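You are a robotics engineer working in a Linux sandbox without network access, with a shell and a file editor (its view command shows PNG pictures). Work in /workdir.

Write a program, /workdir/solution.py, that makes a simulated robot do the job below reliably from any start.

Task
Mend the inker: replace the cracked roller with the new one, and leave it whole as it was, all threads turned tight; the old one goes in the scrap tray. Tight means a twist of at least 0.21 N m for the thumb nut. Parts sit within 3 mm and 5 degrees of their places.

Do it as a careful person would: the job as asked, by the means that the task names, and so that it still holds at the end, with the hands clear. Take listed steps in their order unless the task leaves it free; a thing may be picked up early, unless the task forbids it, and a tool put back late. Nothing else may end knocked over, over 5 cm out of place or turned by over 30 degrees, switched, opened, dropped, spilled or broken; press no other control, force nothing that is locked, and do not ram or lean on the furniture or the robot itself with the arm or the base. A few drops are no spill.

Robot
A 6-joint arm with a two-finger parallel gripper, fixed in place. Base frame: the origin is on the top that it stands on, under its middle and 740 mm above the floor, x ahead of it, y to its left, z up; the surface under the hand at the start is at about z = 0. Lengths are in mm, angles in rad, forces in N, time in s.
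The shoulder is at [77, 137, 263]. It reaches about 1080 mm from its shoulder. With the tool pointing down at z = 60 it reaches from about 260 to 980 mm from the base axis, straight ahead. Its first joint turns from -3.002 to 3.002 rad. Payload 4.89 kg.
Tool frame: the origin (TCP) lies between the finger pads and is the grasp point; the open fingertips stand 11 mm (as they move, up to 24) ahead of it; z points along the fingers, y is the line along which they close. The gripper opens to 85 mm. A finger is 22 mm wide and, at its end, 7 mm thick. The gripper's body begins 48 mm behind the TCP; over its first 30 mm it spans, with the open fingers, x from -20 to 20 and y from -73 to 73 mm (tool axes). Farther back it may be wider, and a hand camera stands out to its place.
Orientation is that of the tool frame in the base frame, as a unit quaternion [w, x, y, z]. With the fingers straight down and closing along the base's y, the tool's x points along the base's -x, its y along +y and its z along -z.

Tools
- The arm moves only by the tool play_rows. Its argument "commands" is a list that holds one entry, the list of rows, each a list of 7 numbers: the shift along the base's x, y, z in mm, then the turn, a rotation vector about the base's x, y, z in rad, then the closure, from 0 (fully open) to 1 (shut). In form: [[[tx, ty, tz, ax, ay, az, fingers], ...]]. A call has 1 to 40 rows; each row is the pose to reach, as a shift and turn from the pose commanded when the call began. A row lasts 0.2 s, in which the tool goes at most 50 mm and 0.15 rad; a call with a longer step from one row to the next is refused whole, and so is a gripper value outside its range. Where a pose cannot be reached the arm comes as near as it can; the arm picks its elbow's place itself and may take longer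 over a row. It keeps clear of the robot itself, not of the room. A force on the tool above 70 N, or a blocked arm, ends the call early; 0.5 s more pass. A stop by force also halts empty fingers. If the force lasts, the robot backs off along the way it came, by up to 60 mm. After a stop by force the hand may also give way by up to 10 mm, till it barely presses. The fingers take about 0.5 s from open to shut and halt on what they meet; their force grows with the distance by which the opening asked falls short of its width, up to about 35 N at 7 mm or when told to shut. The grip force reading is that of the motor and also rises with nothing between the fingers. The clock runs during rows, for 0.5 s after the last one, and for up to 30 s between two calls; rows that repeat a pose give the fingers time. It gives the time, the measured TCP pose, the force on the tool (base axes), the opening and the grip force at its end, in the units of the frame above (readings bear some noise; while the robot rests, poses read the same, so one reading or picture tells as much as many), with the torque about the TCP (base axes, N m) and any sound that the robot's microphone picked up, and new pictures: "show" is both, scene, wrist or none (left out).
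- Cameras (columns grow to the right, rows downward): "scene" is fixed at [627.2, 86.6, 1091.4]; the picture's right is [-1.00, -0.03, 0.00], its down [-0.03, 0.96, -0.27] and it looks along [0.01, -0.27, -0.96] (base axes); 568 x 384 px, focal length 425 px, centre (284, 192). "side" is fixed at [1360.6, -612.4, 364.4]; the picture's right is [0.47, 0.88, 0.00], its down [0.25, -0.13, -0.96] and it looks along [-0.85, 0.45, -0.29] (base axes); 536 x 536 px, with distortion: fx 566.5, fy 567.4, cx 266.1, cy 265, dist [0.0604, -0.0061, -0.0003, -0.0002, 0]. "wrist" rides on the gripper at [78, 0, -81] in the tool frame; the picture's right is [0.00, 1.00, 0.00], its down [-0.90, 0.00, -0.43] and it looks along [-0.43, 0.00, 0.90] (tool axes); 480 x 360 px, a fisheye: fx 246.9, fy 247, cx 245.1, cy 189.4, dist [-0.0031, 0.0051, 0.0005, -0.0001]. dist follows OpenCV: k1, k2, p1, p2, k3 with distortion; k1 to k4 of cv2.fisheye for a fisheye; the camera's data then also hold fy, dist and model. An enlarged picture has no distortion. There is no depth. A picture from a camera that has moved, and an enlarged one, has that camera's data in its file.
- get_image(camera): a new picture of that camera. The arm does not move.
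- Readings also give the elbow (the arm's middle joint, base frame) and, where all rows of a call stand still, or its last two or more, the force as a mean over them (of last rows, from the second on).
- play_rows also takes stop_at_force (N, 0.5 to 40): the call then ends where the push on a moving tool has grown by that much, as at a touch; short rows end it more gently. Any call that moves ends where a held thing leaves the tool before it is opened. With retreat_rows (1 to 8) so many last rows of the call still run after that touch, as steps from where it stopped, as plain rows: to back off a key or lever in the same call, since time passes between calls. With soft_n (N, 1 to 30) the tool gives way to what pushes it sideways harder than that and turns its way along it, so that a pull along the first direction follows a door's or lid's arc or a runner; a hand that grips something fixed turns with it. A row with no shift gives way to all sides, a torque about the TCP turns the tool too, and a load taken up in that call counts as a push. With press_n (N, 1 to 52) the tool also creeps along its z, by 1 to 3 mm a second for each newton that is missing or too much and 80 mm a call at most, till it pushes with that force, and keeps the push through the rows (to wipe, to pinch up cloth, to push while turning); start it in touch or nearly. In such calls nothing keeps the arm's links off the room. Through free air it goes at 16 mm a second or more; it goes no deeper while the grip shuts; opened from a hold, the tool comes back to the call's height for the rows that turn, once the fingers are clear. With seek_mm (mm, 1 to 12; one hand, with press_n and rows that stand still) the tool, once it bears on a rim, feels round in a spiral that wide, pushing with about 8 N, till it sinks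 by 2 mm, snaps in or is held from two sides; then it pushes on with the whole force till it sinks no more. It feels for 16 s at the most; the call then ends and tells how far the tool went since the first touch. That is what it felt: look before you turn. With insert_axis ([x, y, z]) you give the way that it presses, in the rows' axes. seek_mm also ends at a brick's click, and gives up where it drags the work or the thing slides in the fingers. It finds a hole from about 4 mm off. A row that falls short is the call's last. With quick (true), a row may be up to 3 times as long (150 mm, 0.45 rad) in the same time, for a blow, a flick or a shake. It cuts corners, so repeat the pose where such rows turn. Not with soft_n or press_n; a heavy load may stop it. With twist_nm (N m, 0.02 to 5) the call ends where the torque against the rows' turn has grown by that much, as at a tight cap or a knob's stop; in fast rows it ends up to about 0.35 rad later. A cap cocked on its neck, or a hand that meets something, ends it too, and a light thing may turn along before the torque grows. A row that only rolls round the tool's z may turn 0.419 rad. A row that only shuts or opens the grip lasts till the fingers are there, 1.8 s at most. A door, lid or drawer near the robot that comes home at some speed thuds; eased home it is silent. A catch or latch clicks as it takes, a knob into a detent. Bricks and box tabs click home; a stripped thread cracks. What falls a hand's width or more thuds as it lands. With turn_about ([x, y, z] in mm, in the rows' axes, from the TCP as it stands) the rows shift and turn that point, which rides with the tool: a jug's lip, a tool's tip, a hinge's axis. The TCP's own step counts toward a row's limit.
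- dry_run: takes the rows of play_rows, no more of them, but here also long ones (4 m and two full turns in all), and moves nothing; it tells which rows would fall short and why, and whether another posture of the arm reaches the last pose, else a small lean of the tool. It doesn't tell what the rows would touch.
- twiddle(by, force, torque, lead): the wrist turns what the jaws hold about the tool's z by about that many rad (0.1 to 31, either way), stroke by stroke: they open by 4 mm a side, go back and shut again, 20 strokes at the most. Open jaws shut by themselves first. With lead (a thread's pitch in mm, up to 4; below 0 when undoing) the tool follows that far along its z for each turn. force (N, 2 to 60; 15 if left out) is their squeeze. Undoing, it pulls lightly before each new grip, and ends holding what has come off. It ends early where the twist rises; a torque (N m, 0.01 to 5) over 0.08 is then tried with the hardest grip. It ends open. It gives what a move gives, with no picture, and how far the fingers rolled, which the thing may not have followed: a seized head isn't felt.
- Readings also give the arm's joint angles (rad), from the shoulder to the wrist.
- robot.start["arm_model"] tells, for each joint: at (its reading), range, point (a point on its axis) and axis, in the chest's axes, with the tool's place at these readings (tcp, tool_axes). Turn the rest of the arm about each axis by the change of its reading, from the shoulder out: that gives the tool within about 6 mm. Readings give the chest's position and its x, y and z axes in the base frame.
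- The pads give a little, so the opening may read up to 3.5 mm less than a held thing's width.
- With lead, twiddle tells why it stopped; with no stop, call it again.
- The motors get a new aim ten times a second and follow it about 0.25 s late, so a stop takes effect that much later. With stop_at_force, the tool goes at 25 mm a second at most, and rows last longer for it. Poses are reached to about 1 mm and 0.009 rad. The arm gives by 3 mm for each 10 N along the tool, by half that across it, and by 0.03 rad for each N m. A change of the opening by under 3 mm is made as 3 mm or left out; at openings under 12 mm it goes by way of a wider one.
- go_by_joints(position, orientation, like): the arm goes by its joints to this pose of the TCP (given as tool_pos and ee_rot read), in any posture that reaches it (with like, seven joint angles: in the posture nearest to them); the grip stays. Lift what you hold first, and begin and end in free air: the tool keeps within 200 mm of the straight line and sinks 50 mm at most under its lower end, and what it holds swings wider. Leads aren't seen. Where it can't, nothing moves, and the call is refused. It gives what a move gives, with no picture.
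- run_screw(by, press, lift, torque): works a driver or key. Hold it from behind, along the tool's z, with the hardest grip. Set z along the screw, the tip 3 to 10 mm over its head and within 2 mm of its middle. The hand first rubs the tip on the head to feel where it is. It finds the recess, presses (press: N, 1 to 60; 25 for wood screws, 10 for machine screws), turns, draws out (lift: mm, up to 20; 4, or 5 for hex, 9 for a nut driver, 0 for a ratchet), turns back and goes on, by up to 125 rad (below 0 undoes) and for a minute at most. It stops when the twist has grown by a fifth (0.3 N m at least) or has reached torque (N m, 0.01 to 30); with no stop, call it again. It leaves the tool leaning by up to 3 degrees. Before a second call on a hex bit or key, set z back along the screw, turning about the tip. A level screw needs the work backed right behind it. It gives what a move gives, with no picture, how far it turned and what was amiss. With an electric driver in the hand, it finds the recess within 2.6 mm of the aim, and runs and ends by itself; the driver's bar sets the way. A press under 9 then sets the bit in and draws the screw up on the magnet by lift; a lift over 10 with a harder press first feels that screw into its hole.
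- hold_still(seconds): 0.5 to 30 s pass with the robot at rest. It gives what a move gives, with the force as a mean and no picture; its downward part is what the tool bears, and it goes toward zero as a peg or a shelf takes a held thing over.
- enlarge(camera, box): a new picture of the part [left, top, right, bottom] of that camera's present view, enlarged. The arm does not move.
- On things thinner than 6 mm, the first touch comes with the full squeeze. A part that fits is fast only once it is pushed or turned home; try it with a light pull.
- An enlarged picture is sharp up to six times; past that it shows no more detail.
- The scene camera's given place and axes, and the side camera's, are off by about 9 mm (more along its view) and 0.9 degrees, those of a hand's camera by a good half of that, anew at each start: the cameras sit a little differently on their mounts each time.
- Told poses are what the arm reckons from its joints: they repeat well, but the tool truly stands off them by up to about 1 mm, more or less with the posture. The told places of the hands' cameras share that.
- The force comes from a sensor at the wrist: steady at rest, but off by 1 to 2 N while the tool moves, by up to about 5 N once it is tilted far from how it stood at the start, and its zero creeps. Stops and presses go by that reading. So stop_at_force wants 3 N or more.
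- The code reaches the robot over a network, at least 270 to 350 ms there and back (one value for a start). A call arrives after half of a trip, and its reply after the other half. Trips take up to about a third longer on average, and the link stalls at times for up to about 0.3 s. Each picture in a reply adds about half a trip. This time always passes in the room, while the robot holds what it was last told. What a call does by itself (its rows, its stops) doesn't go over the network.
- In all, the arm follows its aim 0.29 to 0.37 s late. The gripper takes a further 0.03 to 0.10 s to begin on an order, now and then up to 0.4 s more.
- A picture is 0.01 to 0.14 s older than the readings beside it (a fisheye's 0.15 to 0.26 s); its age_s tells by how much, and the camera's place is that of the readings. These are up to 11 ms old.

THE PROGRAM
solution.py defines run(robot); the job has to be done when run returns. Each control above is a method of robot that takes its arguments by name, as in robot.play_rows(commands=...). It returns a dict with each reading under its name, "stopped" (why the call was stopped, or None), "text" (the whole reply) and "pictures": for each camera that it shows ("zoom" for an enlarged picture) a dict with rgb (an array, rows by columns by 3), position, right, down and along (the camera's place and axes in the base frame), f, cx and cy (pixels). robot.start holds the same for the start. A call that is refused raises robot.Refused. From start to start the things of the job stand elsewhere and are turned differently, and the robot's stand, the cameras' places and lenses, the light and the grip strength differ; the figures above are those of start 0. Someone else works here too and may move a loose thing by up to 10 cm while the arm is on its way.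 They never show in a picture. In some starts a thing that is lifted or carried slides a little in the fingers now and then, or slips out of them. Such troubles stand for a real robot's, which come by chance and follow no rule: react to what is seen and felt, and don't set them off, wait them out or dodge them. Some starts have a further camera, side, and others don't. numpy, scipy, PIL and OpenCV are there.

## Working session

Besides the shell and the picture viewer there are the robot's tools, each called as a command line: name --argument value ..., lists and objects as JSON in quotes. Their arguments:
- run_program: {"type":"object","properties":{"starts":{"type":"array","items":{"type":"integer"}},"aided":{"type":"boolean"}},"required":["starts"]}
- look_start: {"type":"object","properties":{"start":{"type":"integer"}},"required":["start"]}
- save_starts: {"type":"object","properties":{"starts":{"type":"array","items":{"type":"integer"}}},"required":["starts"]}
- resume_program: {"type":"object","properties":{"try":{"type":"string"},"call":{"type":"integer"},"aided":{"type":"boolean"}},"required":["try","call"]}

Start 0 reads:
time: 0.0
tool_pos: [507.5, 80.2, 360.5]
ee_rot: [0.0, 0.0, 1.0, 0.0]
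ft_force: [0.2, 0.0, 0.1]
ft_torque: [0.0, 0.02, 0.0]
finger_gap: 85.1
grasp_force: 0.0
joint angles: [-0.122, -0.115, 0.0, 1.897, 1.782, 1.571, -0.122]
elbow: [12.9, 13.2, 685.0]
chest position: [0.1, 0.2, 262.9]
chest axes: [[1.0, 0.0, 0.0], [0.0, 1.0, 0.0], [0.0, 0.0, 1.0]]
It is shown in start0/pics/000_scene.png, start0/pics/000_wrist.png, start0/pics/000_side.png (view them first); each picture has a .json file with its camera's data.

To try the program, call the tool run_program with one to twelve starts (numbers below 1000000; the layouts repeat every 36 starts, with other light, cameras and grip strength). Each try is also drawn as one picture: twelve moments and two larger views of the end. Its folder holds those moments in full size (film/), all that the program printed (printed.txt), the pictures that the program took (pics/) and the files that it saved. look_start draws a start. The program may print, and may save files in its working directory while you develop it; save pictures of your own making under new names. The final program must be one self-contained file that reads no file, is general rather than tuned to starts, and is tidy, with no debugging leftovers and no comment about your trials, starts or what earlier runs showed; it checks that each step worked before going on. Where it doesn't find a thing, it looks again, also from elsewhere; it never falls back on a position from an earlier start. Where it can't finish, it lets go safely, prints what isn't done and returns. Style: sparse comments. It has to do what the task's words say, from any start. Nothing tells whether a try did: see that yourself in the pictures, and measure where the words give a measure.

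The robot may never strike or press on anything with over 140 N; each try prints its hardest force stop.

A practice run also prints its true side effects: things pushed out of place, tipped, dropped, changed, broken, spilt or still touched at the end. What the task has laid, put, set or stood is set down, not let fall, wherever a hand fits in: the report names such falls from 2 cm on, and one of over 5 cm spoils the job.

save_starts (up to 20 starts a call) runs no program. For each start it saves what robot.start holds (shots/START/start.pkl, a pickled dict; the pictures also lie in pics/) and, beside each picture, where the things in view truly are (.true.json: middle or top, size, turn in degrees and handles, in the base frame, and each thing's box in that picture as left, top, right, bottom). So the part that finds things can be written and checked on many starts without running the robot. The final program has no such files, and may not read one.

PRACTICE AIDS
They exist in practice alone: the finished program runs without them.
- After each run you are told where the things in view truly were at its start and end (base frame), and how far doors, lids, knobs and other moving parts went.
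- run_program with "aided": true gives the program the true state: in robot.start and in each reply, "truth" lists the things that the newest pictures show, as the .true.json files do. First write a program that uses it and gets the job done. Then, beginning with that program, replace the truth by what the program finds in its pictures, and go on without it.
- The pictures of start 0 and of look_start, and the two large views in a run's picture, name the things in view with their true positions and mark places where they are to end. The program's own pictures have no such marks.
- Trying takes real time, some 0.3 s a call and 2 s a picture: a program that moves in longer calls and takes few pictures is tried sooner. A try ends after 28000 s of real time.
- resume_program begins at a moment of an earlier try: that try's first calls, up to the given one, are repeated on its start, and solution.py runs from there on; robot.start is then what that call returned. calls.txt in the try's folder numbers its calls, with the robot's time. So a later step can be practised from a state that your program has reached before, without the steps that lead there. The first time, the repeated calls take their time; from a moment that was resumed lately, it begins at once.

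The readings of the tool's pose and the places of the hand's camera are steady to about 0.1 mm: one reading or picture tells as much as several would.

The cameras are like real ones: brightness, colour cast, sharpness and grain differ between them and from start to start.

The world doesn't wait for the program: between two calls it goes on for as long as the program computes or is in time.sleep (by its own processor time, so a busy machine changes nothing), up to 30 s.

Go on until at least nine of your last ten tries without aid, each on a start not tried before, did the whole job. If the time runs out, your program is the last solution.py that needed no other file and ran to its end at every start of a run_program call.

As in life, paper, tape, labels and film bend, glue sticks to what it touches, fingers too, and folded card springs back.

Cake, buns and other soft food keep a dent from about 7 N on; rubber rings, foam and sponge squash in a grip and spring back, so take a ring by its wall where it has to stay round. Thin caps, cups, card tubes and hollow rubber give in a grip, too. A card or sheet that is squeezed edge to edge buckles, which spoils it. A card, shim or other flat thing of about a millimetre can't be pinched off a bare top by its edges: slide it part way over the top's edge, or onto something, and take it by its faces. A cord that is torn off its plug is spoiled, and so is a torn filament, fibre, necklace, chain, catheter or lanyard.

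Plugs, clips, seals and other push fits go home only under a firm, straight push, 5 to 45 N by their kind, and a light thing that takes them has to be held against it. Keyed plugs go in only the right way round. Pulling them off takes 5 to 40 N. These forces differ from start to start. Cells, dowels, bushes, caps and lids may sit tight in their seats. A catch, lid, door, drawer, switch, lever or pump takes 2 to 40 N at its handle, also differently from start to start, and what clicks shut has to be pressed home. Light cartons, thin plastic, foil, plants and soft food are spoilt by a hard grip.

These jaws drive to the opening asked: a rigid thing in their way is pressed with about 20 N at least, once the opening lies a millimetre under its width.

```bash
cd /workdir; ls -laR . | head -50; cat start0/pics/*.json; nproc; python3 -V
```

```text
.:
total 16
drwxr-xr-x  4 agent agent 4096 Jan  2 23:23 .
drwxr-xr-x 22 root  root  4096 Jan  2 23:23 ..
drwxr-xr-x  2 agent agent 4096 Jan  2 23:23 pics
drwxr-xr-x  3 agent agent 4096 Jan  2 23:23 start0

./pics:
total 8
drwxr-xr-x 2 agent agent 4096 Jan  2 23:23 .
drwxr-xr-x 4 agent agent 4096 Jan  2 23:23 ..

./start0:
total 12
drwxr-xr-x 3 agent agent 4096 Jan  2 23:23 .
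drwxr-xr-x 4 agent agent 4096 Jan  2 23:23 ..
drwxr-xr-x 2 agent agent 4096 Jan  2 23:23 pics

./start0/pics:
total 1028
drwxr-xr-x 2 agent agent   4096 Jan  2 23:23 .
drwxr-xr-x 3 agent agent   4096 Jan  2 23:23 ..
-rw-r--r-- 1 agent agent    195 Jan  1  1970 000_scene.json
-rw-r--r-- 1 agent agent 353129 Jan  1  1970 000_scene.png
-rw-r--r-- 1 agent agent    274 Jan  1  1970 000_side.json
-rw-r--r-- 1 agent agent 405732 Jan  1  1970 000_side.png
-rw-r--r-- 1 agent agent    267 Jan  1  1970 000_wrist.json
-rw-r--r-- 1 agent agent 262760 Jan  1  1970 000_wrist.png
{"position": [627.2, 86.6, 1091.4], "right": [-0.9996, -0.0294, 0.0], "down": [-0.0284, 0.9633, -0.267], "along": [0.0079, -0.2669, -0.9637], "f": 425.0, "cx": 284.0, "cy": 192.0, "age_s": 0.089}{"position": [1360.6, -612.4, 364.4], "right": [0.4694, 0.883, 0.0], "down": [0.2528, -0.1344, -0.9581], "along": [-0.846, 0.4497, -0.2863], "f": 566.5, "cx": 266.1, "cy": 265.0, "fy": 567.4, "dist": [0.0604, -0.0061, -0.0003, -0.0002, 0], "model": "radial", "age_s": 0.117}{"position": [428.4, 80.3, 442.2], "right": [-0.0011, 1.0, -0.0005], "down": [0.9025, 0.0012, 0.4307], "along": [0.4307, -0.0, -0.9025], "f": 246.9, "cx": 245.1, "cy": 189.4, "fy": 247.0, "dist": [-0.0031, 0.0051, 0.0005, -0.0001], "model": "fisheye", "age_s": 0.248}2
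Python 3.13.15
```

View /workdir/start0/pics/000_scene.png

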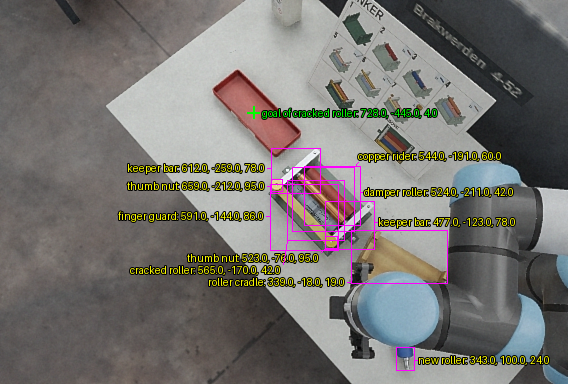

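View /workdir/start0/pics/000_wrist.png

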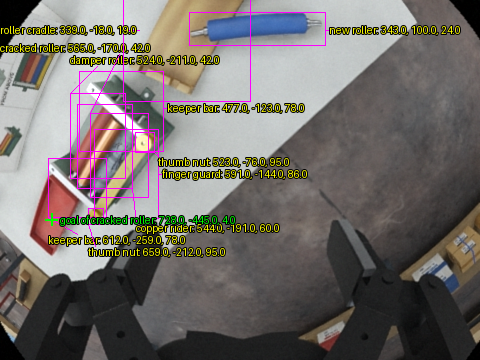

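View /workdir/start0/pics/000_side.png

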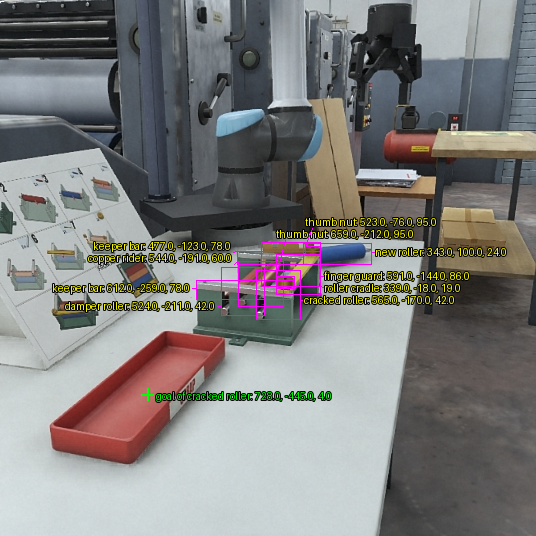

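save_starts --starts '[0,1,2,3,4,5,6,7,8,9,10,11,12,13,14,15,16,17,18,19]'

```text
shots/0: start.pkl, pics/000_scene.true.json, pics/000_wrist.true.json, pics/000_side.true.json
shots/1: start.pkl, pics/000_scene.true.json, pics/000_wrist.true.json, pics/000_side.true.json
shots/2: start.pkl, pics/000_scene.true.json, pics/000_wrist.true.json, pics/000_side.true.json
shots/3: start.pkl, pics/000_scene.true.json, pics/000_wrist.true.json, pics/000_side.true.json
shots/4: start.pkl, pics/000_scene.true.json, pics/000_wrist.true.json, pics/000_side.true.json
shots/5: start.pkl, pics/000_scene.true.json, pics/000_wrist.true.json, pics/000_side.true.json
shots/6: start.pkl, pics/000_scene.true.json, pics/000_wrist.true.json, pics/000_side.true.json
shots/7: start.pkl, pics/000_scene.true.json, pics/000_wrist.true.json, pics/000_side.true.json
shots/8: start.pkl, pics/000_scene.true.json, pics/000_wrist.true.json, pics/000_side.true.json
shots/9: start.pkl, pics/000_scene.true.json, pics/000_wrist.true.json, pics/000_side.true.json
shots/10: start.pkl, pics/000_scene.true.json, pics/000_wrist.true.json, pics/000_side.true.json
shots/11: start.pkl, pics/000_scene.true.json, pics/000_wrist.true.json, pics/000_side.true.json
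shots/12: start.pkl, pics/000_scene.true.json, pics/000_wrist.true.json, pics/000_side.true.json
shots/13: start.pkl, pics/000_scene.true.json, pics/000_wrist.true.json, pics/000_side.true.json
shots/14: start.pkl, pics/000_scene.true.json, pics/000_wrist.true.json, pics/000_side.true.json
shots/15: start.pkl, pics/000_scene.true.json, pics/000_wrist.true.json, pics/000_side.true.json
shots/16: start.pkl, pics/000_scene.true.json, pics/000_wrist.true.json, pics/000_side.true.json
shots/17: start.pkl, pics/000_scene.true.json, pics/000_wrist.true.json, pics/000_side.true.json
shots/18: start.pkl, pics/000_scene.true.json, pics/000_wrist.true.json, pics/000_side.true.json
shots/19: start.pkl, pics/000_scene.true.json, pics/000_wrist.true.json, pics/000_side.true.json
```

```bash
cd /workdir; ls -R shots/0; cat shots/0/pics/*scene.true.json
```

```text
shots/0:
pics
start.pkl

shots/0/pics:
000_scene.json
000_scene.png
000_scene.true.json
000_side.json
000_side.png
000_side.true.json
000_wrist.json
000_wrist.png
000_wrist.true.json
{"time_s": 0.0, "things": [{"name": "damper roller", "centre": [524.0, -211.0, 42.0], "size": [218.0, 38.0, 38.0], "yaw": 135.0, "tilt": 0, "foot_top_z": [23.0, 61.0], "box": [304, 166, 360, 225]}, {"name": "new roller", "centre": [343.0, 100.0, 24.0], "size": [218.0, 38.0, 38.0], "yaw": 97.0, "tilt": 4, "foot_top_z": [-2.0, 50.0], "box": [396, 347, 414, 370]}, {"name": "copper rider", "centre": [544.0, -191.0, 60.0], "size": [218.0, 30.0, 30.0], "yaw": 135.0, "tilt": 0, "foot_top_z": [46.0, 75.0], "box": [292, 167, 354, 231]}, {"name": "keeper bar", "centre": [612.0, -259.0, 78.0], "size": [16.0, 156.0, 9.0], "yaw": 135.0, "tilt": 0, "foot_top_z": [74.0, 83.0], "box": [271, 148, 320, 193]}, {"name": "keeper bar", "centre": [477.0, -123.0, 78.0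], "size": [16.0, 156.0, 9.0], "yaw": 135.0, "tilt": 0, "foot_top_z": [74.0, 83.0], "box": [325, 201, 374, 249]}, {"name": "finger guard", "centre": [591.0, -144.0, 86.0], "size": [220.0, 22.0, 6.0], "yaw": 135.0, "tilt": 0, "foot_top_z": [83.0, 89.0], "box": [270, 184, 338, 250]}, {"name": "thumb nut", "centre": [659.0, -212.0, 95.0], "size": [28.0, 28.0, 13.0], "yaw": 135.0, "tilt": 0, "foot_top_z": [89.0, 102.0], "box": [271, 179, 282, 191]}, {"name": "thumb nut", "centre": [523.0, -76.0, 95.0], "size": [28.0, 28.0, 13.0], "yaw": 135.0, "tilt": 0, "foot_top_z": [89.0, 102.0], "box": [325, 236, 337, 248]}, {"name": "cracked roller", "centre": [565.0, -170.0, 42.0], "size": [218.0, 38.0, 38.0], "yaw": 135.0, "tilt": 0, "foot_top_z": [23.0, 61.0], "box": [287, 180, 344, 240]}, {"name": "scrap tray inside", "top": [728.0, -445.0, 4.0], "size": [256.0, 86.0], "yaw": 135.0}, {"name": "roller cradle", "centre": [339.0, -18.0, 19.0], "size": [216.0, 120.0, 38.0], "yaw": 151.0, "tilt": 0, "foot_top_z": [0.0, 38.0], "box": [351, 230, 447, 283]}]}
```

save_starts --starts '[20,21,22,23,24,25,26,27,28,29,30,31,32,33,34,35]'

```text
shots/20: start.pkl, pics/000_scene.true.json, pics/000_wrist.true.json, pics/000_side.true.json
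shots/21: start.pkl, pics/000_scene.true.json, pics/000_wrist.true.json, pics/000_side.true.json
shots/22: start.pkl, pics/000_scene.true.json, pics/000_wrist.true.json, pics/000_side.true.json
shots/23: start.pkl, pics/000_scene.true.json, pics/000_wrist.true.json, pics/000_side.true.json
shots/24: start.pkl, pics/000_scene.true.json, pics/000_wrist.true.json, pics/000_side.true.json
shots/25: start.pkl, pics/000_scene.true.json, pics/000_wrist.true.json, pics/000_side.true.json
shots/26: start.pkl, pics/000_scene.true.json, pics/000_wrist.true.json, pics/000_side.true.json
shots/27: start.pkl, pics/000_scene.true.json, pics/000_wrist.true.json, pics/000_side.true.json
shots/28: start.pkl, pics/000_scene.true.json, pics/000_wrist.true.json, pics/000_side.true.json
shots/29: start.pkl, pics/000_scene.true.json, pics/000_wrist.true.json, pics/000_side.true.json
shots/30: start.pkl, pics/000_scene.true.json, pics/000_wrist.true.json, pics/000_side.true.json
shots/31: start.pkl, pics/000_scene.true.json, pics/000_wrist.true.json, pics/000_side.true.json
shots/32: start.pkl, pics/000_scene.true.json, pics/000_wrist.true.json, pics/000_side.true.json
shots/33: start.pkl, pics/000_scene.true.json, pics/000_wrist.true.json, pics/000_side.true.json
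shots/34: start.pkl, pics/000_scene.true.json, pics/000_wrist.true.json, pics/000_side.true.json
shots/35: start.pkl, pics/000_scene.true.json, pics/000_wrist.true.json, pics/000_side.true.json
```

```bash
cd /workdir; cat > /tmp/a.py <<'E'
import json,glob,pickle
for s in range(36):
    T={}
    for f in sorted(glob.glob(f'shots/{s}/pics/*.true.json')):
        for t in json.load(open(f))['things']:
            T[(t['name'],tuple(t.get('centre',t.get('top'))))]=t
    print('==',s,len(glob.glob(f'shots/{s}/pics/*.true.json')))
    if s<8:
      for k in sorted(T):
        t=T[k]; print('  ',t['name'],k[1],t['size'],t['yaw'],t.get('tilt'),{a:b for a,b in t.items() if a not in('name','centre','top','size','yaw','tilt','box','foot_top_z')})
d=pickle.load(open('shots/0/start.pkl','rb'))
for k,v in d.items():
    if k!='pictures': print(k,v)
print({k:list(v) for k,v in d['pictures'].items()})
E
python3 /tmp/a.py
```

```text
== 0 3
   copper rider (544.0, -191.0, 60.0) [218.0, 30.0, 30.0] 135.0 0 {}
   cracked roller (565.0, -170.0, 42.0) [218.0, 38.0, 38.0] 135.0 0 {}
   damper roller (524.0, -211.0, 42.0) [218.0, 38.0, 38.0] 135.0 0 {}
   finger guard (591.0, -144.0, 86.0) [220.0, 22.0, 6.0] 135.0 0 {}
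   keeper bar (477.0, -123.0, 78.0) [16.0, 156.0, 9.0] 135.0 0 {}
   keeper bar (612.0, -259.0, 78.0) [16.0, 156.0, 9.0] 135.0 0 {}
   new roller (343.0, 100.0, 24.0) [218.0, 38.0, 38.0] 97.0 4 {}
   roller cradle (339.0, -18.0, 19.0) [216.0, 120.0, 38.0] 151.0 0 {}
   scrap tray inside (728.0, -445.0, 4.0) [256.0, 86.0] 135.0 None {}
   thumb nut (523.0, -76.0, 95.0) [28.0, 28.0, 13.0] 135.0 0 {}
   thumb nut (659.0, -212.0, 95.0) [28.0, 28.0, 13.0] 135.0 0 {}
== 1 3
   copper rider (544.0, -120.0, 60.0) [218.0, 30.0, 30.0] 135.0 0 {}
   cracked roller (565.0, -100.0, 42.0) [218.0, 38.0, 38.0] 135.0 0 {}
   damper roller (524.0, -141.0, 42.0) [218.0, 38.0, 38.0] 135.0 0 {}
   finger guard (591.0, -74.0, 86.0) [220.0, 22.0, 6.0] 135.0 0 {}
   inker leaflet (335.0, -283.0, 133.0) [420.0, 193.0, 265.0] 142.0 0 {}
   keeper bar (477.0, -52.0, 78.0) [16.0, 156.0, 9.0] 135.0 0 {}
   keeper bar (612.0, -188.0, 78.0) [16.0, 156.0, 9.0] 135.0 0 {}
   new roller (478.0, 174.0, 26.0) [218.0, 38.0, 38.0] 0.0 6 {}
   scrap tray inside (728.0, -375.0, 4.0) [256.0, 86.0] 135.0 None {}
   thumb nut (523.0, -6.0, 95.0) [28.0, 28.0, 13.0] 135.0 0 {}
   thumb nut (659.0, -141.0, 95.0) [28.0, 28.0, 13.0] 135.0 0 {}
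== 2 3
   chemical bottle (552.0, -750.0, 107.0) [86.0, 66.0, 214.0] 125.0 0 {}
   copper rider (438.0, -156.0, 60.0) [218.0, 30.0, 30.0] 135.0 0 {}
   cracked roller (459.0, -135.0, 42.0) [218.0, 38.0, 38.0] 135.0 0 {}
   damper roller (418.0, -176.0, 42.0) [218.0, 38.0, 38.0] 135.0 0 {}
   finger guard (485.0, -109.0, 86.0) [220.0, 22.0, 6.0] 135.0 0 {}
   inker leaflet (349.0, -381.0, 133.0) [420.0, 193.0, 265.0] 136.0 0 {}
   keeper bar (371.0, -88.0, 78.0) [16.0, 156.0, 9.0] 135.0 0 {}
   keeper bar (506.0, -223.0, 78.0) [16.0, 156.0, 9.0] 135.0 0 {}
   new roller (255.0, 97.0, 27.0) [218.0, 38.0, 38.0] 38.0 0 {}
   scrap tray (622.0, -410.0, 15.0) [270.0, 100.0, 30.0] 135.0 0 {}
   scrap tray inside (622.0, -410.0, 4.0) [256.0, 86.0] 135.0 None {}
   thumb nut (417.0, -41.0, 95.0) [28.0, 28.0, 13.0] 135.0 0 {}
   thumb nut (553.0, -177.0, 95.0) [28.0, 28.0, 13.0] 135.0 0 {}
== 3 3
   copper rider (438.0, -156.0, 60.0) [218.0, 30.0, 30.0] 135.0 0 {}
   cracked roller (459.0, -135.0, 42.0) [218.0, 38.0, 38.0] 135.0 0 {}
   damper roller (418.0, -176.0, 42.0) [218.0, 38.0, 38.0] 135.0 0 {}
   finger guard (485.0, -109.0, 86.0) [220.0, 22.0, 6.0] 135.0 0 {}
   inker leaflet (307.0, -438.0, 133.0) [420.0, 193.0, 265.0] 145.0 0 {}
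   keeper bar (371.0, -88.0, 78.0) [16.0, 156.0, 9.0] 135.0 0 {}
   keeper bar (506.0, -223.0, 78.0) [16.0, 156.0, 9.0] 135.0 0 {}
   new roller (289.0, 139.0, 25.0) [218.0, 38.0, 38.0] 49.0 5 {}
   scrap tray inside (622.0, -410.0, 4.0) [256.0, 86.0] 135.0 None {}
   thumb nut (417.0, -41.0, 95.0) [28.0, 28.0, 13.0] 135.0 0 {}
   thumb nut (553.0, -177.0, 95.0) [28.0, 28.0, 13.0] 135.0 0 {}
== 4 3
   copper rider (474.0, -262.0, 60.0) [218.0, 30.0, 30.0] 135.0 0 {}
   cracked roller (494.0, -241.0, 42.0) [218.0, 38.0, 38.0] 135.0 0 {}
   damper roller (453.0, -282.0, 42.0) [218.0, 38.0, 38.0] 135.0 0 {}
   finger guard (520.0, -215.0, 86.0) [220.0, 22.0, 6.0] 135.0 0 {}
   keeper bar (406.0, -194.0, 78.0) [16.0, 156.0, 9.0] 135.0 0 {}
   keeper bar (542.0, -330.0, 78.0) [16.0, 156.0, 9.0] 135.0 0 {}
   new roller (367.0, 33.0, 19.0) [218.0, 38.0, 38.0] -70.0 0 {}
   roller cradle (255.0, -42.0, 19.0) [216.0, 120.0, 38.0] 135.0 0 {}
   scrap tray inside (658.0, -516.0, 4.0) [256.0, 86.0] 135.0 None {}
   thumb nut (453.0, -147.0, 95.0) [28.0, 28.0, 13.0] 135.0 0 {}
   thumb nut (588.0, -283.0, 95.0) [28.0, 28.0, 13.0] 135.0 0 {}
== 5 3
   copper rider (509.0, -226.0, 60.0) [218.0, 30.0, 30.0] 135.0 0 {}
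   cracked roller (530.0, -206.0, 42.0) [218.0, 38.0, 38.0] 135.0 0 {}
   damper roller (489.0, -247.0, 42.0) [218.0, 38.0, 38.0] 135.0 0 {}
   finger guard (556.0, -180.0, 86.0) [220.0, 22.0, 6.0] 135.0 0 {}
   keeper bar (441.0, -158.0, 78.0) [16.0, 156.0, 9.0] 135.0 0 {}
   keeper bar (577.0, -294.0, 78.0) [16.0, 156.0, 9.0] 135.0 0 {}
   new roller (389.0, 84.0, 19.0) [218.0, 38.0, 38.0] 69.0 177 {}
   roller cradle (256.0, 40.0, 19.0) [216.0, 120.0, 38.0] 115.0 0 {}
   scrap tray inside (693.0, -481.0, 4.0) [256.0, 86.0] 135.0 None {}
   thumb nut (488.0, -112.0, 95.0) [28.0, 28.0, 13.0] 135.0 0 {}
   thumb nut (624.0, -247.0, 95.0) [28.0, 28.0, 13.0] 135.0 0 {}
== 6 3
   copper rider (544.0, -120.0, 60.0) [218.0, 30.0, 30.0] 135.0 0 {}
   cracked roller (565.0, -100.0, 42.0) [218.0, 38.0, 38.0] 135.0 0 {}
   damper roller (524.0, -141.0, 42.0) [218.0, 38.0, 38.0] 135.0 0 {}
   finger guard (591.0, -74.0, 86.0) [220.0, 22.0, 6.0] 135.0 0 {}
   keeper bar (477.0, -52.0, 78.0) [16.0, 156.0, 9.0] 135.0 0 {}
   keeper bar (612.0, -188.0, 78.0) [16.0, 156.0, 9.0] 135.0 0 {}
   new roller (492.0, 153.0, 19.0) [218.0, 38.0, 38.0] 86.0 0 {}
   roller cradle (350.0, 103.0, 19.0) [216.0, 120.0, 38.0] 137.0 0 {}
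   scrap tray inside (728.0, -375.0, 4.0) [256.0, 86.0] 135.0 None {}
   thumb nut (523.0, -6.0, 95.0) [28.0, 28.0, 13.0] 135.0 0 {}
   thumb nut (659.0, -141.0, 95.0) [28.0, 28.0, 13.0] 135.0 0 {}
== 7 3
   copper rider (580.0, -156.0, 60.0) [218.0, 30.0, 30.0] 135.0 0 {}
   cracked roller (600.0, -135.0, 42.0) [218.0, 38.0, 38.0] 135.0 0 {}
   damper roller (559.0, -176.0, 42.0) [218.0, 38.0, 38.0] 135.0 0 {}
   finger guard (626.0, -109.0, 86.0) [220.0, 22.0, 6.0] 135.0 0 {}
   inker leaflet (390.0, -302.0, 133.0) [420.0, 193.0, 265.0] 140.0 0 {}
   keeper bar (512.0, -88.0, 78.0) [16.0, 156.0, 9.0] 135.0 0 {}
   keeper bar (648.0, -223.0, 78.0) [16.0, 156.0, 9.0] 135.0 0 {}
   new roller (665.0, -18.0, 19.0) [218.0, 38.0, 38.0] 129.0 0 {}
   roller cradle (361.0, 64.0, 19.0) [216.0, 120.0, 38.0] 135.0 0 {}
   scrap tray inside (764.0, -410.0, 4.0) [256.0, 86.0] 135.0 None {}
   thumb nut (559.0, -41.0, 95.0) [28.0, 28.0, 13.0] 135.0 0 {}
   thumb nut (694.0, -177.0, 95.0) [28.0, 28.0, 13.0] 135.0 0 {}
== 8 3
== 9 3
== 10 3
== 11 3
== 12 3
== 13 3
== 14 3
== 15 3
== 16 3
== 17 3
== 18 3
== 19 3
== 20 3
== 21 3
== 22 3
== 23 3
== 24 3
== 25 3
== 26 3
== 27 3
== 28 3
== 29 3
== 30 3
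== 31 3
== 32 3
== 33 3
== 34 3
== 35 3
stopped None
text time: 0.0
tool_pos: [507.5, 80.2, 360.5]
ee_rot: [0.0, 0.0, 1.0, 0.0]
ft_force: [0.2, 0.0, 0.1]
ft_torque: [0.0, 0.02, 0.0]
finger_gap: 85.1
grasp_force: 0.0
joint angles: [-0.122, -0.115, 0.0, 1.897, 1.782, 1.571, -0.122]
elbow: [12.9, 13.2, 685.0]
chest position: [0.1, 0.2, 262.9]
chest axes: [[1.0, 0.0, 0.0], [0.0, 1.0, 0.0], [0.0, 0.0, 1.0]]
time 0.0
tool_pos [507.5, 80.2, 360.5]
ee_rot [0.0, 0.0, 1.0, 0.0]
ft_force [0.2, 0.0, 0.1]
ft_torque [0.0, 0.02, 0.0]
finger_gap 85.1
grasp_force 0.0
joint angles [-0.122, -0.115, 0.0, 1.897, 1.782, 1.571, -0.122]
elbow [12.9, 13.2, 685.0]
chest position [0.1, 0.2, 262.9]
chest axes [[1.0, 0.0, 0.0], [0.0, 1.0, 0.0], [0.0, 0.0, 1.0]]
arm_model {'at': [-0.12165, -0.11467, 0.0, 1.89752, 1.78268, 1.57115, -0.12147], 'range': [[-2.96706, 2.96706], [-1.65806, 1.95477], [0.0, 0.0], [0.03491, 2.86234], [-1.15192, 4.76475], [-2.96706, 2.96706], [-3.05433, 3.05433]], 'point': [[60.0, 0.0, 0.0], [76.7, 137.0, 0.0], [76.7, 137.0, 0.0], [12.6, 12.8, 422.2], [393.0, -33.6, 339.7], [408.4, 92.4, 339.7], [507.7, 80.2, 239.7]], 'axis': [[0.0, 0.0, 1.0], [0.1213, 0.9926, 0.0], [0.0, 0.0, 0.0], [0.1213, 0.9926, 0.0], [-0.1213, -0.9926, 0.0], [-0.9926, 0.1213, 0.0002], [-0.0002, -0.0004, -1.0]], 'slides': [False, False, False, False, False, False, False], 'tcp': [507.6, 80.2, 97.7], 'tool_axes': [[-1.0, 0.0001, 0.0002], [0.0001, 1.0, -0.0004], [-0.0002, -0.0004, -1.0]]}
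{'scene': ['position', 'right', 'down', 'along', 'f', 'cx', 'cy', 'age_s', 'rgb'], 'wrist': ['position', 'right', 'down', 'along', 'f', 'cx', 'cy', 'fy', 'dist', 'model', 'age_s', 'rgb'], 'side': ['position', 'right', 'down', 'along', 'f', 'cx', 'cy', 'fy', 'dist', 'model', 'age_s', 'rgb']}
```

```bash
cd /workdir; cat > /tmp/a.py <<'E'
import json,glob,pickle
import numpy as np
from PIL import Image, ImageDraw
for s in range(36):
    T={}
    for f in sorted(glob.glob(f'shots/{s}/pics/*.true.json')):
        for t in json.load(open(f))['things']:
            T[t['name']]=t
    d=pickle.load(open(f'shots/{s}/start.pkl','rb'))
    def g(n):
        t=T.get(n)
        return '-' if not t else f"{[int(x) for x in t.get('centre',t.get('top'))]}/{int(t['yaw'])}/{t.get('tilt')}"
    print(s,'rider',g('copper rider'),'crk',g('cracked roller'),'new',g('new roller'),'cr',g('roller cradle'),'tray',g('scrap tray inside'),d['tool_pos'],d['pictures']['scene']['position'],d['pictures']['scene']['rgb'].shape,[n for n in T if n not in ('copper rider','cracked roller','new roller','roller cradle','scrap tray inside','damper roller','finger guard','keeper bar','thumb nut','scrap tray','inker leaflet')])
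for cam in ('scene','wrist'):
  for k in range(3):
    W=Image.new('RGB',(568*3,384*4))
    for i in range(12):
        s=k*12+i
        d=pickle.load(open(f'shots/{s}/start.pkl','rb'))
        im=Image.fromarray(d['pictures'][cam]['rgb']); ImageDraw.Draw(im).text((5,5),str(s),fill=(255,255,0))
        W.paste(im,(568*(i%3),384*(i//3)))
    W.save(f'/tmp/{cam}{k}.png')
E
python3 /tmp/a.py
```

```text
0 rider [544, -191, 60]/135/0 crk [565, -170, 42]/135/0 new [343, 100, 24]/97/4 cr [339, -18, 19]/151/0 tray [728, -445, 4]/135/None [507.5, 80.2, 360.5] [ 627.2   86.6 1091.4] (384, 568, 3) []
1 rider [544, -120, 60]/135/0 crk [565, -100, 42]/135/0 new [478, 174, 26]/0/6 cr - tray [728, -375, 4]/135/None [386.4, -301.0, 370.1] [ 795.8  -65.9 1056.4] (384, 568, 3) []
2 rider [438, -156, 60]/135/0 crk [459, -135, 42]/135/0 new [255, 97, 27]/38/0 cr - tray [622, -410, 4]/135/None [385.1, -417.9, 342.5] [ 773.1   -3.4 1022.3] (384, 568, 3) ['chemical bottle']
3 rider [438, -156, 60]/135/0 crk [459, -135, 42]/135/0 new [289, 139, 25]/49/5 cr - tray [622, -410, 4]/135/None [323.9, -322.9, 369.3] [ 696.6   45.5 1050. ] (384, 568, 3) []
4 rider [474, -262, 60]/135/0 crk [494, -241, 42]/135/0 new [367, 33, 19]/-70/0 cr [255, -42, 19]/135/0 tray [658, -516, 4]/135/None [454.8, 10.5, 342.5] [ 705.3    5.  1054. ] (384, 568, 3) []
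5 rider [509, -226, 60]/135/0 crk [530, -206, 42]/135/0 new [389, 84, 19]/69/177 cr [256, 40, 19]/115/0 tray [693, -481, 4]/135/None [583.2, -45.4, 283.7] [ 900.5 -150.1 1403.1] (384, 568, 3) []
6 rider [544, -120, 60]/135/0 crk [565, -100, 42]/135/0 new [492, 153, 19]/86/0 cr [350, 103, 19]/137/0 tray [728, -375, 4]/135/None [484.7, 72.8, 282.6] [ 570.1 -167.2 1065.8] (384, 568, 3) []
7 rider [580, -156, 60]/135/0 crk [600, -135, 42]/135/0 new [665, -18, 19]/129/0 cr [361, 64, 19]/135/0 tray [764, -410, 4]/135/None [403.4, -188.8, 366.7] [ 696.5 -133.5 1058.6] (384, 568, 3) []
8 rider [580, -156, 60]/135/0 crk [600, -135, 42]/135/0 new [638, -22, 19]/-40/0 cr - tray [764, -410, 4]/135/None [631.9, 124.3, 372.0] [ 843.4  -14.7 1061. ] (384, 568, 3) []
9 rider [474, -191, 60]/135/0 crk [494, -170, 42]/135/0 new [367, 8, 27]/-159/0 cr [338, 57, 19]/112/0 tray [658, -445, 4]/135/None [481.9, -8.8, 333.6] [ 768.7  -14.9 1008.9] (384, 568, 3) []
10 rider [580, -156, 60]/135/0 crk [600, -135, 42]/135/0 new [427, 115, 23]/-135/3 cr [339, 28, 19]/154/0 tray [764, -410, 4]/135/None [353.6, -275.0, 286.7] [ 716.6   65.9 1031.9] (384, 568, 3) []
11 rider [544, -120, 60]/135/0 crk [565, -100, 42]/135/0 new [396, 70, 26]/28/5 cr - tray [728, -375, 4]/135/None [475.5, -286.3, 279.5] [ 939.3 -229.4  997.4] (384, 568, 3) []
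12 rider [580, -156, 60]/135/0 crk [600, -135, 42]/135/0 new [372, 78, 24]/40/4 cr - tray [764, -410, 4]/135/None [273.7, -413.6, 367.2] [ 906.6 -130.1 1010.5] (384, 568, 3) []
13 rider [580, -156, 60]/135/0 crk [600, -135, 42]/135/0 new [634, 11, 19]/-3/0 cr [361, 64, 19]/135/0 tray [764, -410, 4]/135/None [601.0, -67.6, 322.8] [1190.   -89.5 1315.8] (384, 568, 3) []
14 rider [350, -370, 60]/90/0 crk [379, -370, 42]/90/0 new [283, -58, 27]/5/0 cr [265, -68, 19]/94/0 tray [300, -680, 4]/90/None [423.1, -119.9, 360.3] [ 583.9 -544.1 1084. ] (384, 568, 3) []
15 rider [580, -156, 60]/135/0 crk [600, -135, 42]/135/0 new [377, 91, 27]/51/0 cr [351, 114, 19]/120/0 tray [764, -410, 4]/135/None [525.0, 126.2, 386.7] [ 981.2  -36.  1021.7] (384, 568, 3) []
16 rider [509, -85, 60]/135/0 crk [530, -64, 42]/135/0 new [399, 140, 19]/-138/0 cr - tray [693, -339, 4]/135/None [555.3, -276.0, 292.0] [ 697.7   55.  1025.7] (384, 568, 3) []
17 rider [350, -520, 60]/90/0 crk [379, -520, 42]/90/0 new [467, -416, 19]/-91/0 cr - tray [300, -830, 4]/90/None [228.2, -583.6, 302.3] [ 612.3 -730.9 1000.4] (384, 568, 3) []
18 rider [509, -85, 60]/135/0 crk [530, -64, 42]/135/0 new [350, 139, 27]/30/0 cr - tray [693, -339, 4]/135/None [514.8, -181.2, 388.0] [ 701.1 -155.3 1063.2] (384, 568, 3) []
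19 rider [509, -226, 60]/135/0 crk [530, -206, 42]/135/0 new [361, 36, 24]/-146/4 cr [261, 3, 19]/119/0 tray [693, -481, 4]/135/None [549.9, -185.4, 282.9] [ 889.6  123.3 1337.7] (384, 568, 3) []
20 rider [350, -520, 60]/90/0 crk [379, -520, 42]/90/0 new [478, -296, 19]/-77/0 cr - tray [300, -830, 4]/90/None [439.6, -460.7, 385.3] [ 558.7 -661.7 1058.1] (384, 568, 3) []
21 rider [580, -156, 60]/135/0 crk [600, -135, 42]/135/0 new [504, 197, 23]/-84/3 cr - tray [764, -410, 4]/135/None [487.0, -292.2, 292.1] [ 939.5    5.9 1048.3] (384, 568, 3) []
22 rider [474, -50, 60]/135/0 crk [494, -29, 42]/135/0 new [455, 220, 19]/91/0 cr [299, 201, 19]/125/0 tray [658, -304, 4]/135/None [506.9, 31.9, 289.6] [929.2 -24.8 998.8] (384, 568, 3) []
23 rider [300, -520, 60]/90/0 crk [329, -520, 42]/90/0 new [406, -319, 27]/10/0 cr - tray [250, -830, 4]/90/None [-159.3, -759.0, 313.3] [ 533.7 -650.4 1021.3] (384, 568, 3) ['chemical bottle']
24 rider [544, -120, 60]/135/0 crk [565, -100, 42]/135/0 new [522, 95, 19]/115/0 cr - tray [728, -375, 4]/135/None [592.1, -89.8, 350.1] [ 561.7 -279.4 1036. ] (384, 568, 3) []
25 rider [544, -120, 60]/135/0 crk [565, -100, 42]/135/0 new [432, 157, 27]/-151/0 cr [369, 185, 19]/103/0 tray [728, -375, 4]/135/None [457.4, -68.0, 346.5] [ 598.3 -301.7 1070.6] (384, 568, 3) []
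26 rider [544, -120, 60]/135/0 crk [565, -100, 42]/135/0 new [483, 176, 19]/-94/0 cr - tray [728, -375, 4]/135/None [416.1, -265.5, 313.3] [ 616.3   96.3 1058.3] (384, 568, 3) []
27 rider [100, 520, 60]/-90/0 crk [71, 520, 42]/-90/0 new [64, 277, 27]/57/0 cr [104, 259, 19]/-53/0 tray [150, 830, 4]/-90/None [332.1, 395.1, 331.2] [  31.9  673.1 1072.6] (384, 568, 3) []
28 rider [438, -14, 60]/135/0 crk [459, 6, 42]/135/0 new [290, 167, 19]/-118/0 cr - tray [622, -269, 4]/135/None [540.0, -125.6, 301.9] [ 920.7   78.8 1350.5] (384, 568, 3) []
29 rider [470, -150, 60]/180/0 crk [470, -121, 42]/180/0 new [226, -93, 23]/85/3 cr - tray [780, -200, 4]/180/None [345.2, -472.9, 305.5] [ 632.7   15.8 1041.6] (384, 568, 3) []
30 rider [474, -120, 60]/135/0 crk [494, -100, 42]/135/0 new [262, 215, 26]/45/5 cr - tray [658, -375, 4]/135/None [402.8, -352.9, 326.1] [ 620.6  185.4 1058.3] (384, 568, 3) []
31 rider [509, -85, 60]/135/0 crk [530, -64, 42]/135/0 new [374, 203, 19]/-52/0 cr - tray [693, -339, 4]/135/None [429.2, -396.7, 302.2] [ 660.7  113.9 1076.5] (384, 568, 3) ['chemical bottle']
32 rider [350, -420, 60]/90/0 crk [379, -420, 42]/90/0 new [472, -372, 19]/-74/0 cr [350, -110, 19]/90/0 tray [300, -730, 4]/90/None [382.4, -235.8, 314.8] [ 632.7 -447.9  975.2] (384, 568, 3) []
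33 rider [474, -120, 60]/135/0 crk [494, -100, 42]/135/0 new [414, 124, 19]/-58/0 cr - tray [658, -375, 4]/135/None [602.5, 221.9, 375.6] [ 606.5 -197.9 1072.1] (384, 568, 3) []
34 rider [438, -156, 60]/135/0 crk [459, -135, 42]/135/0 new [270, 144, 25]/51/4 cr - tray [622, -410, 4]/135/None [435.6, -66.9, 384.1] [ 790.8 -164.3 1048.4] (384, 568, 3) []
35 rider [474, -191, 60]/135/0 crk [494, -170, 42]/135/0 new [432, 34, 19]/-136/13 cr - tray [658, -445, 4]/135/None [581.9, 16.1, 368.2] [ 673.  -397.2 1037. ] (384, 568, 3) []
```

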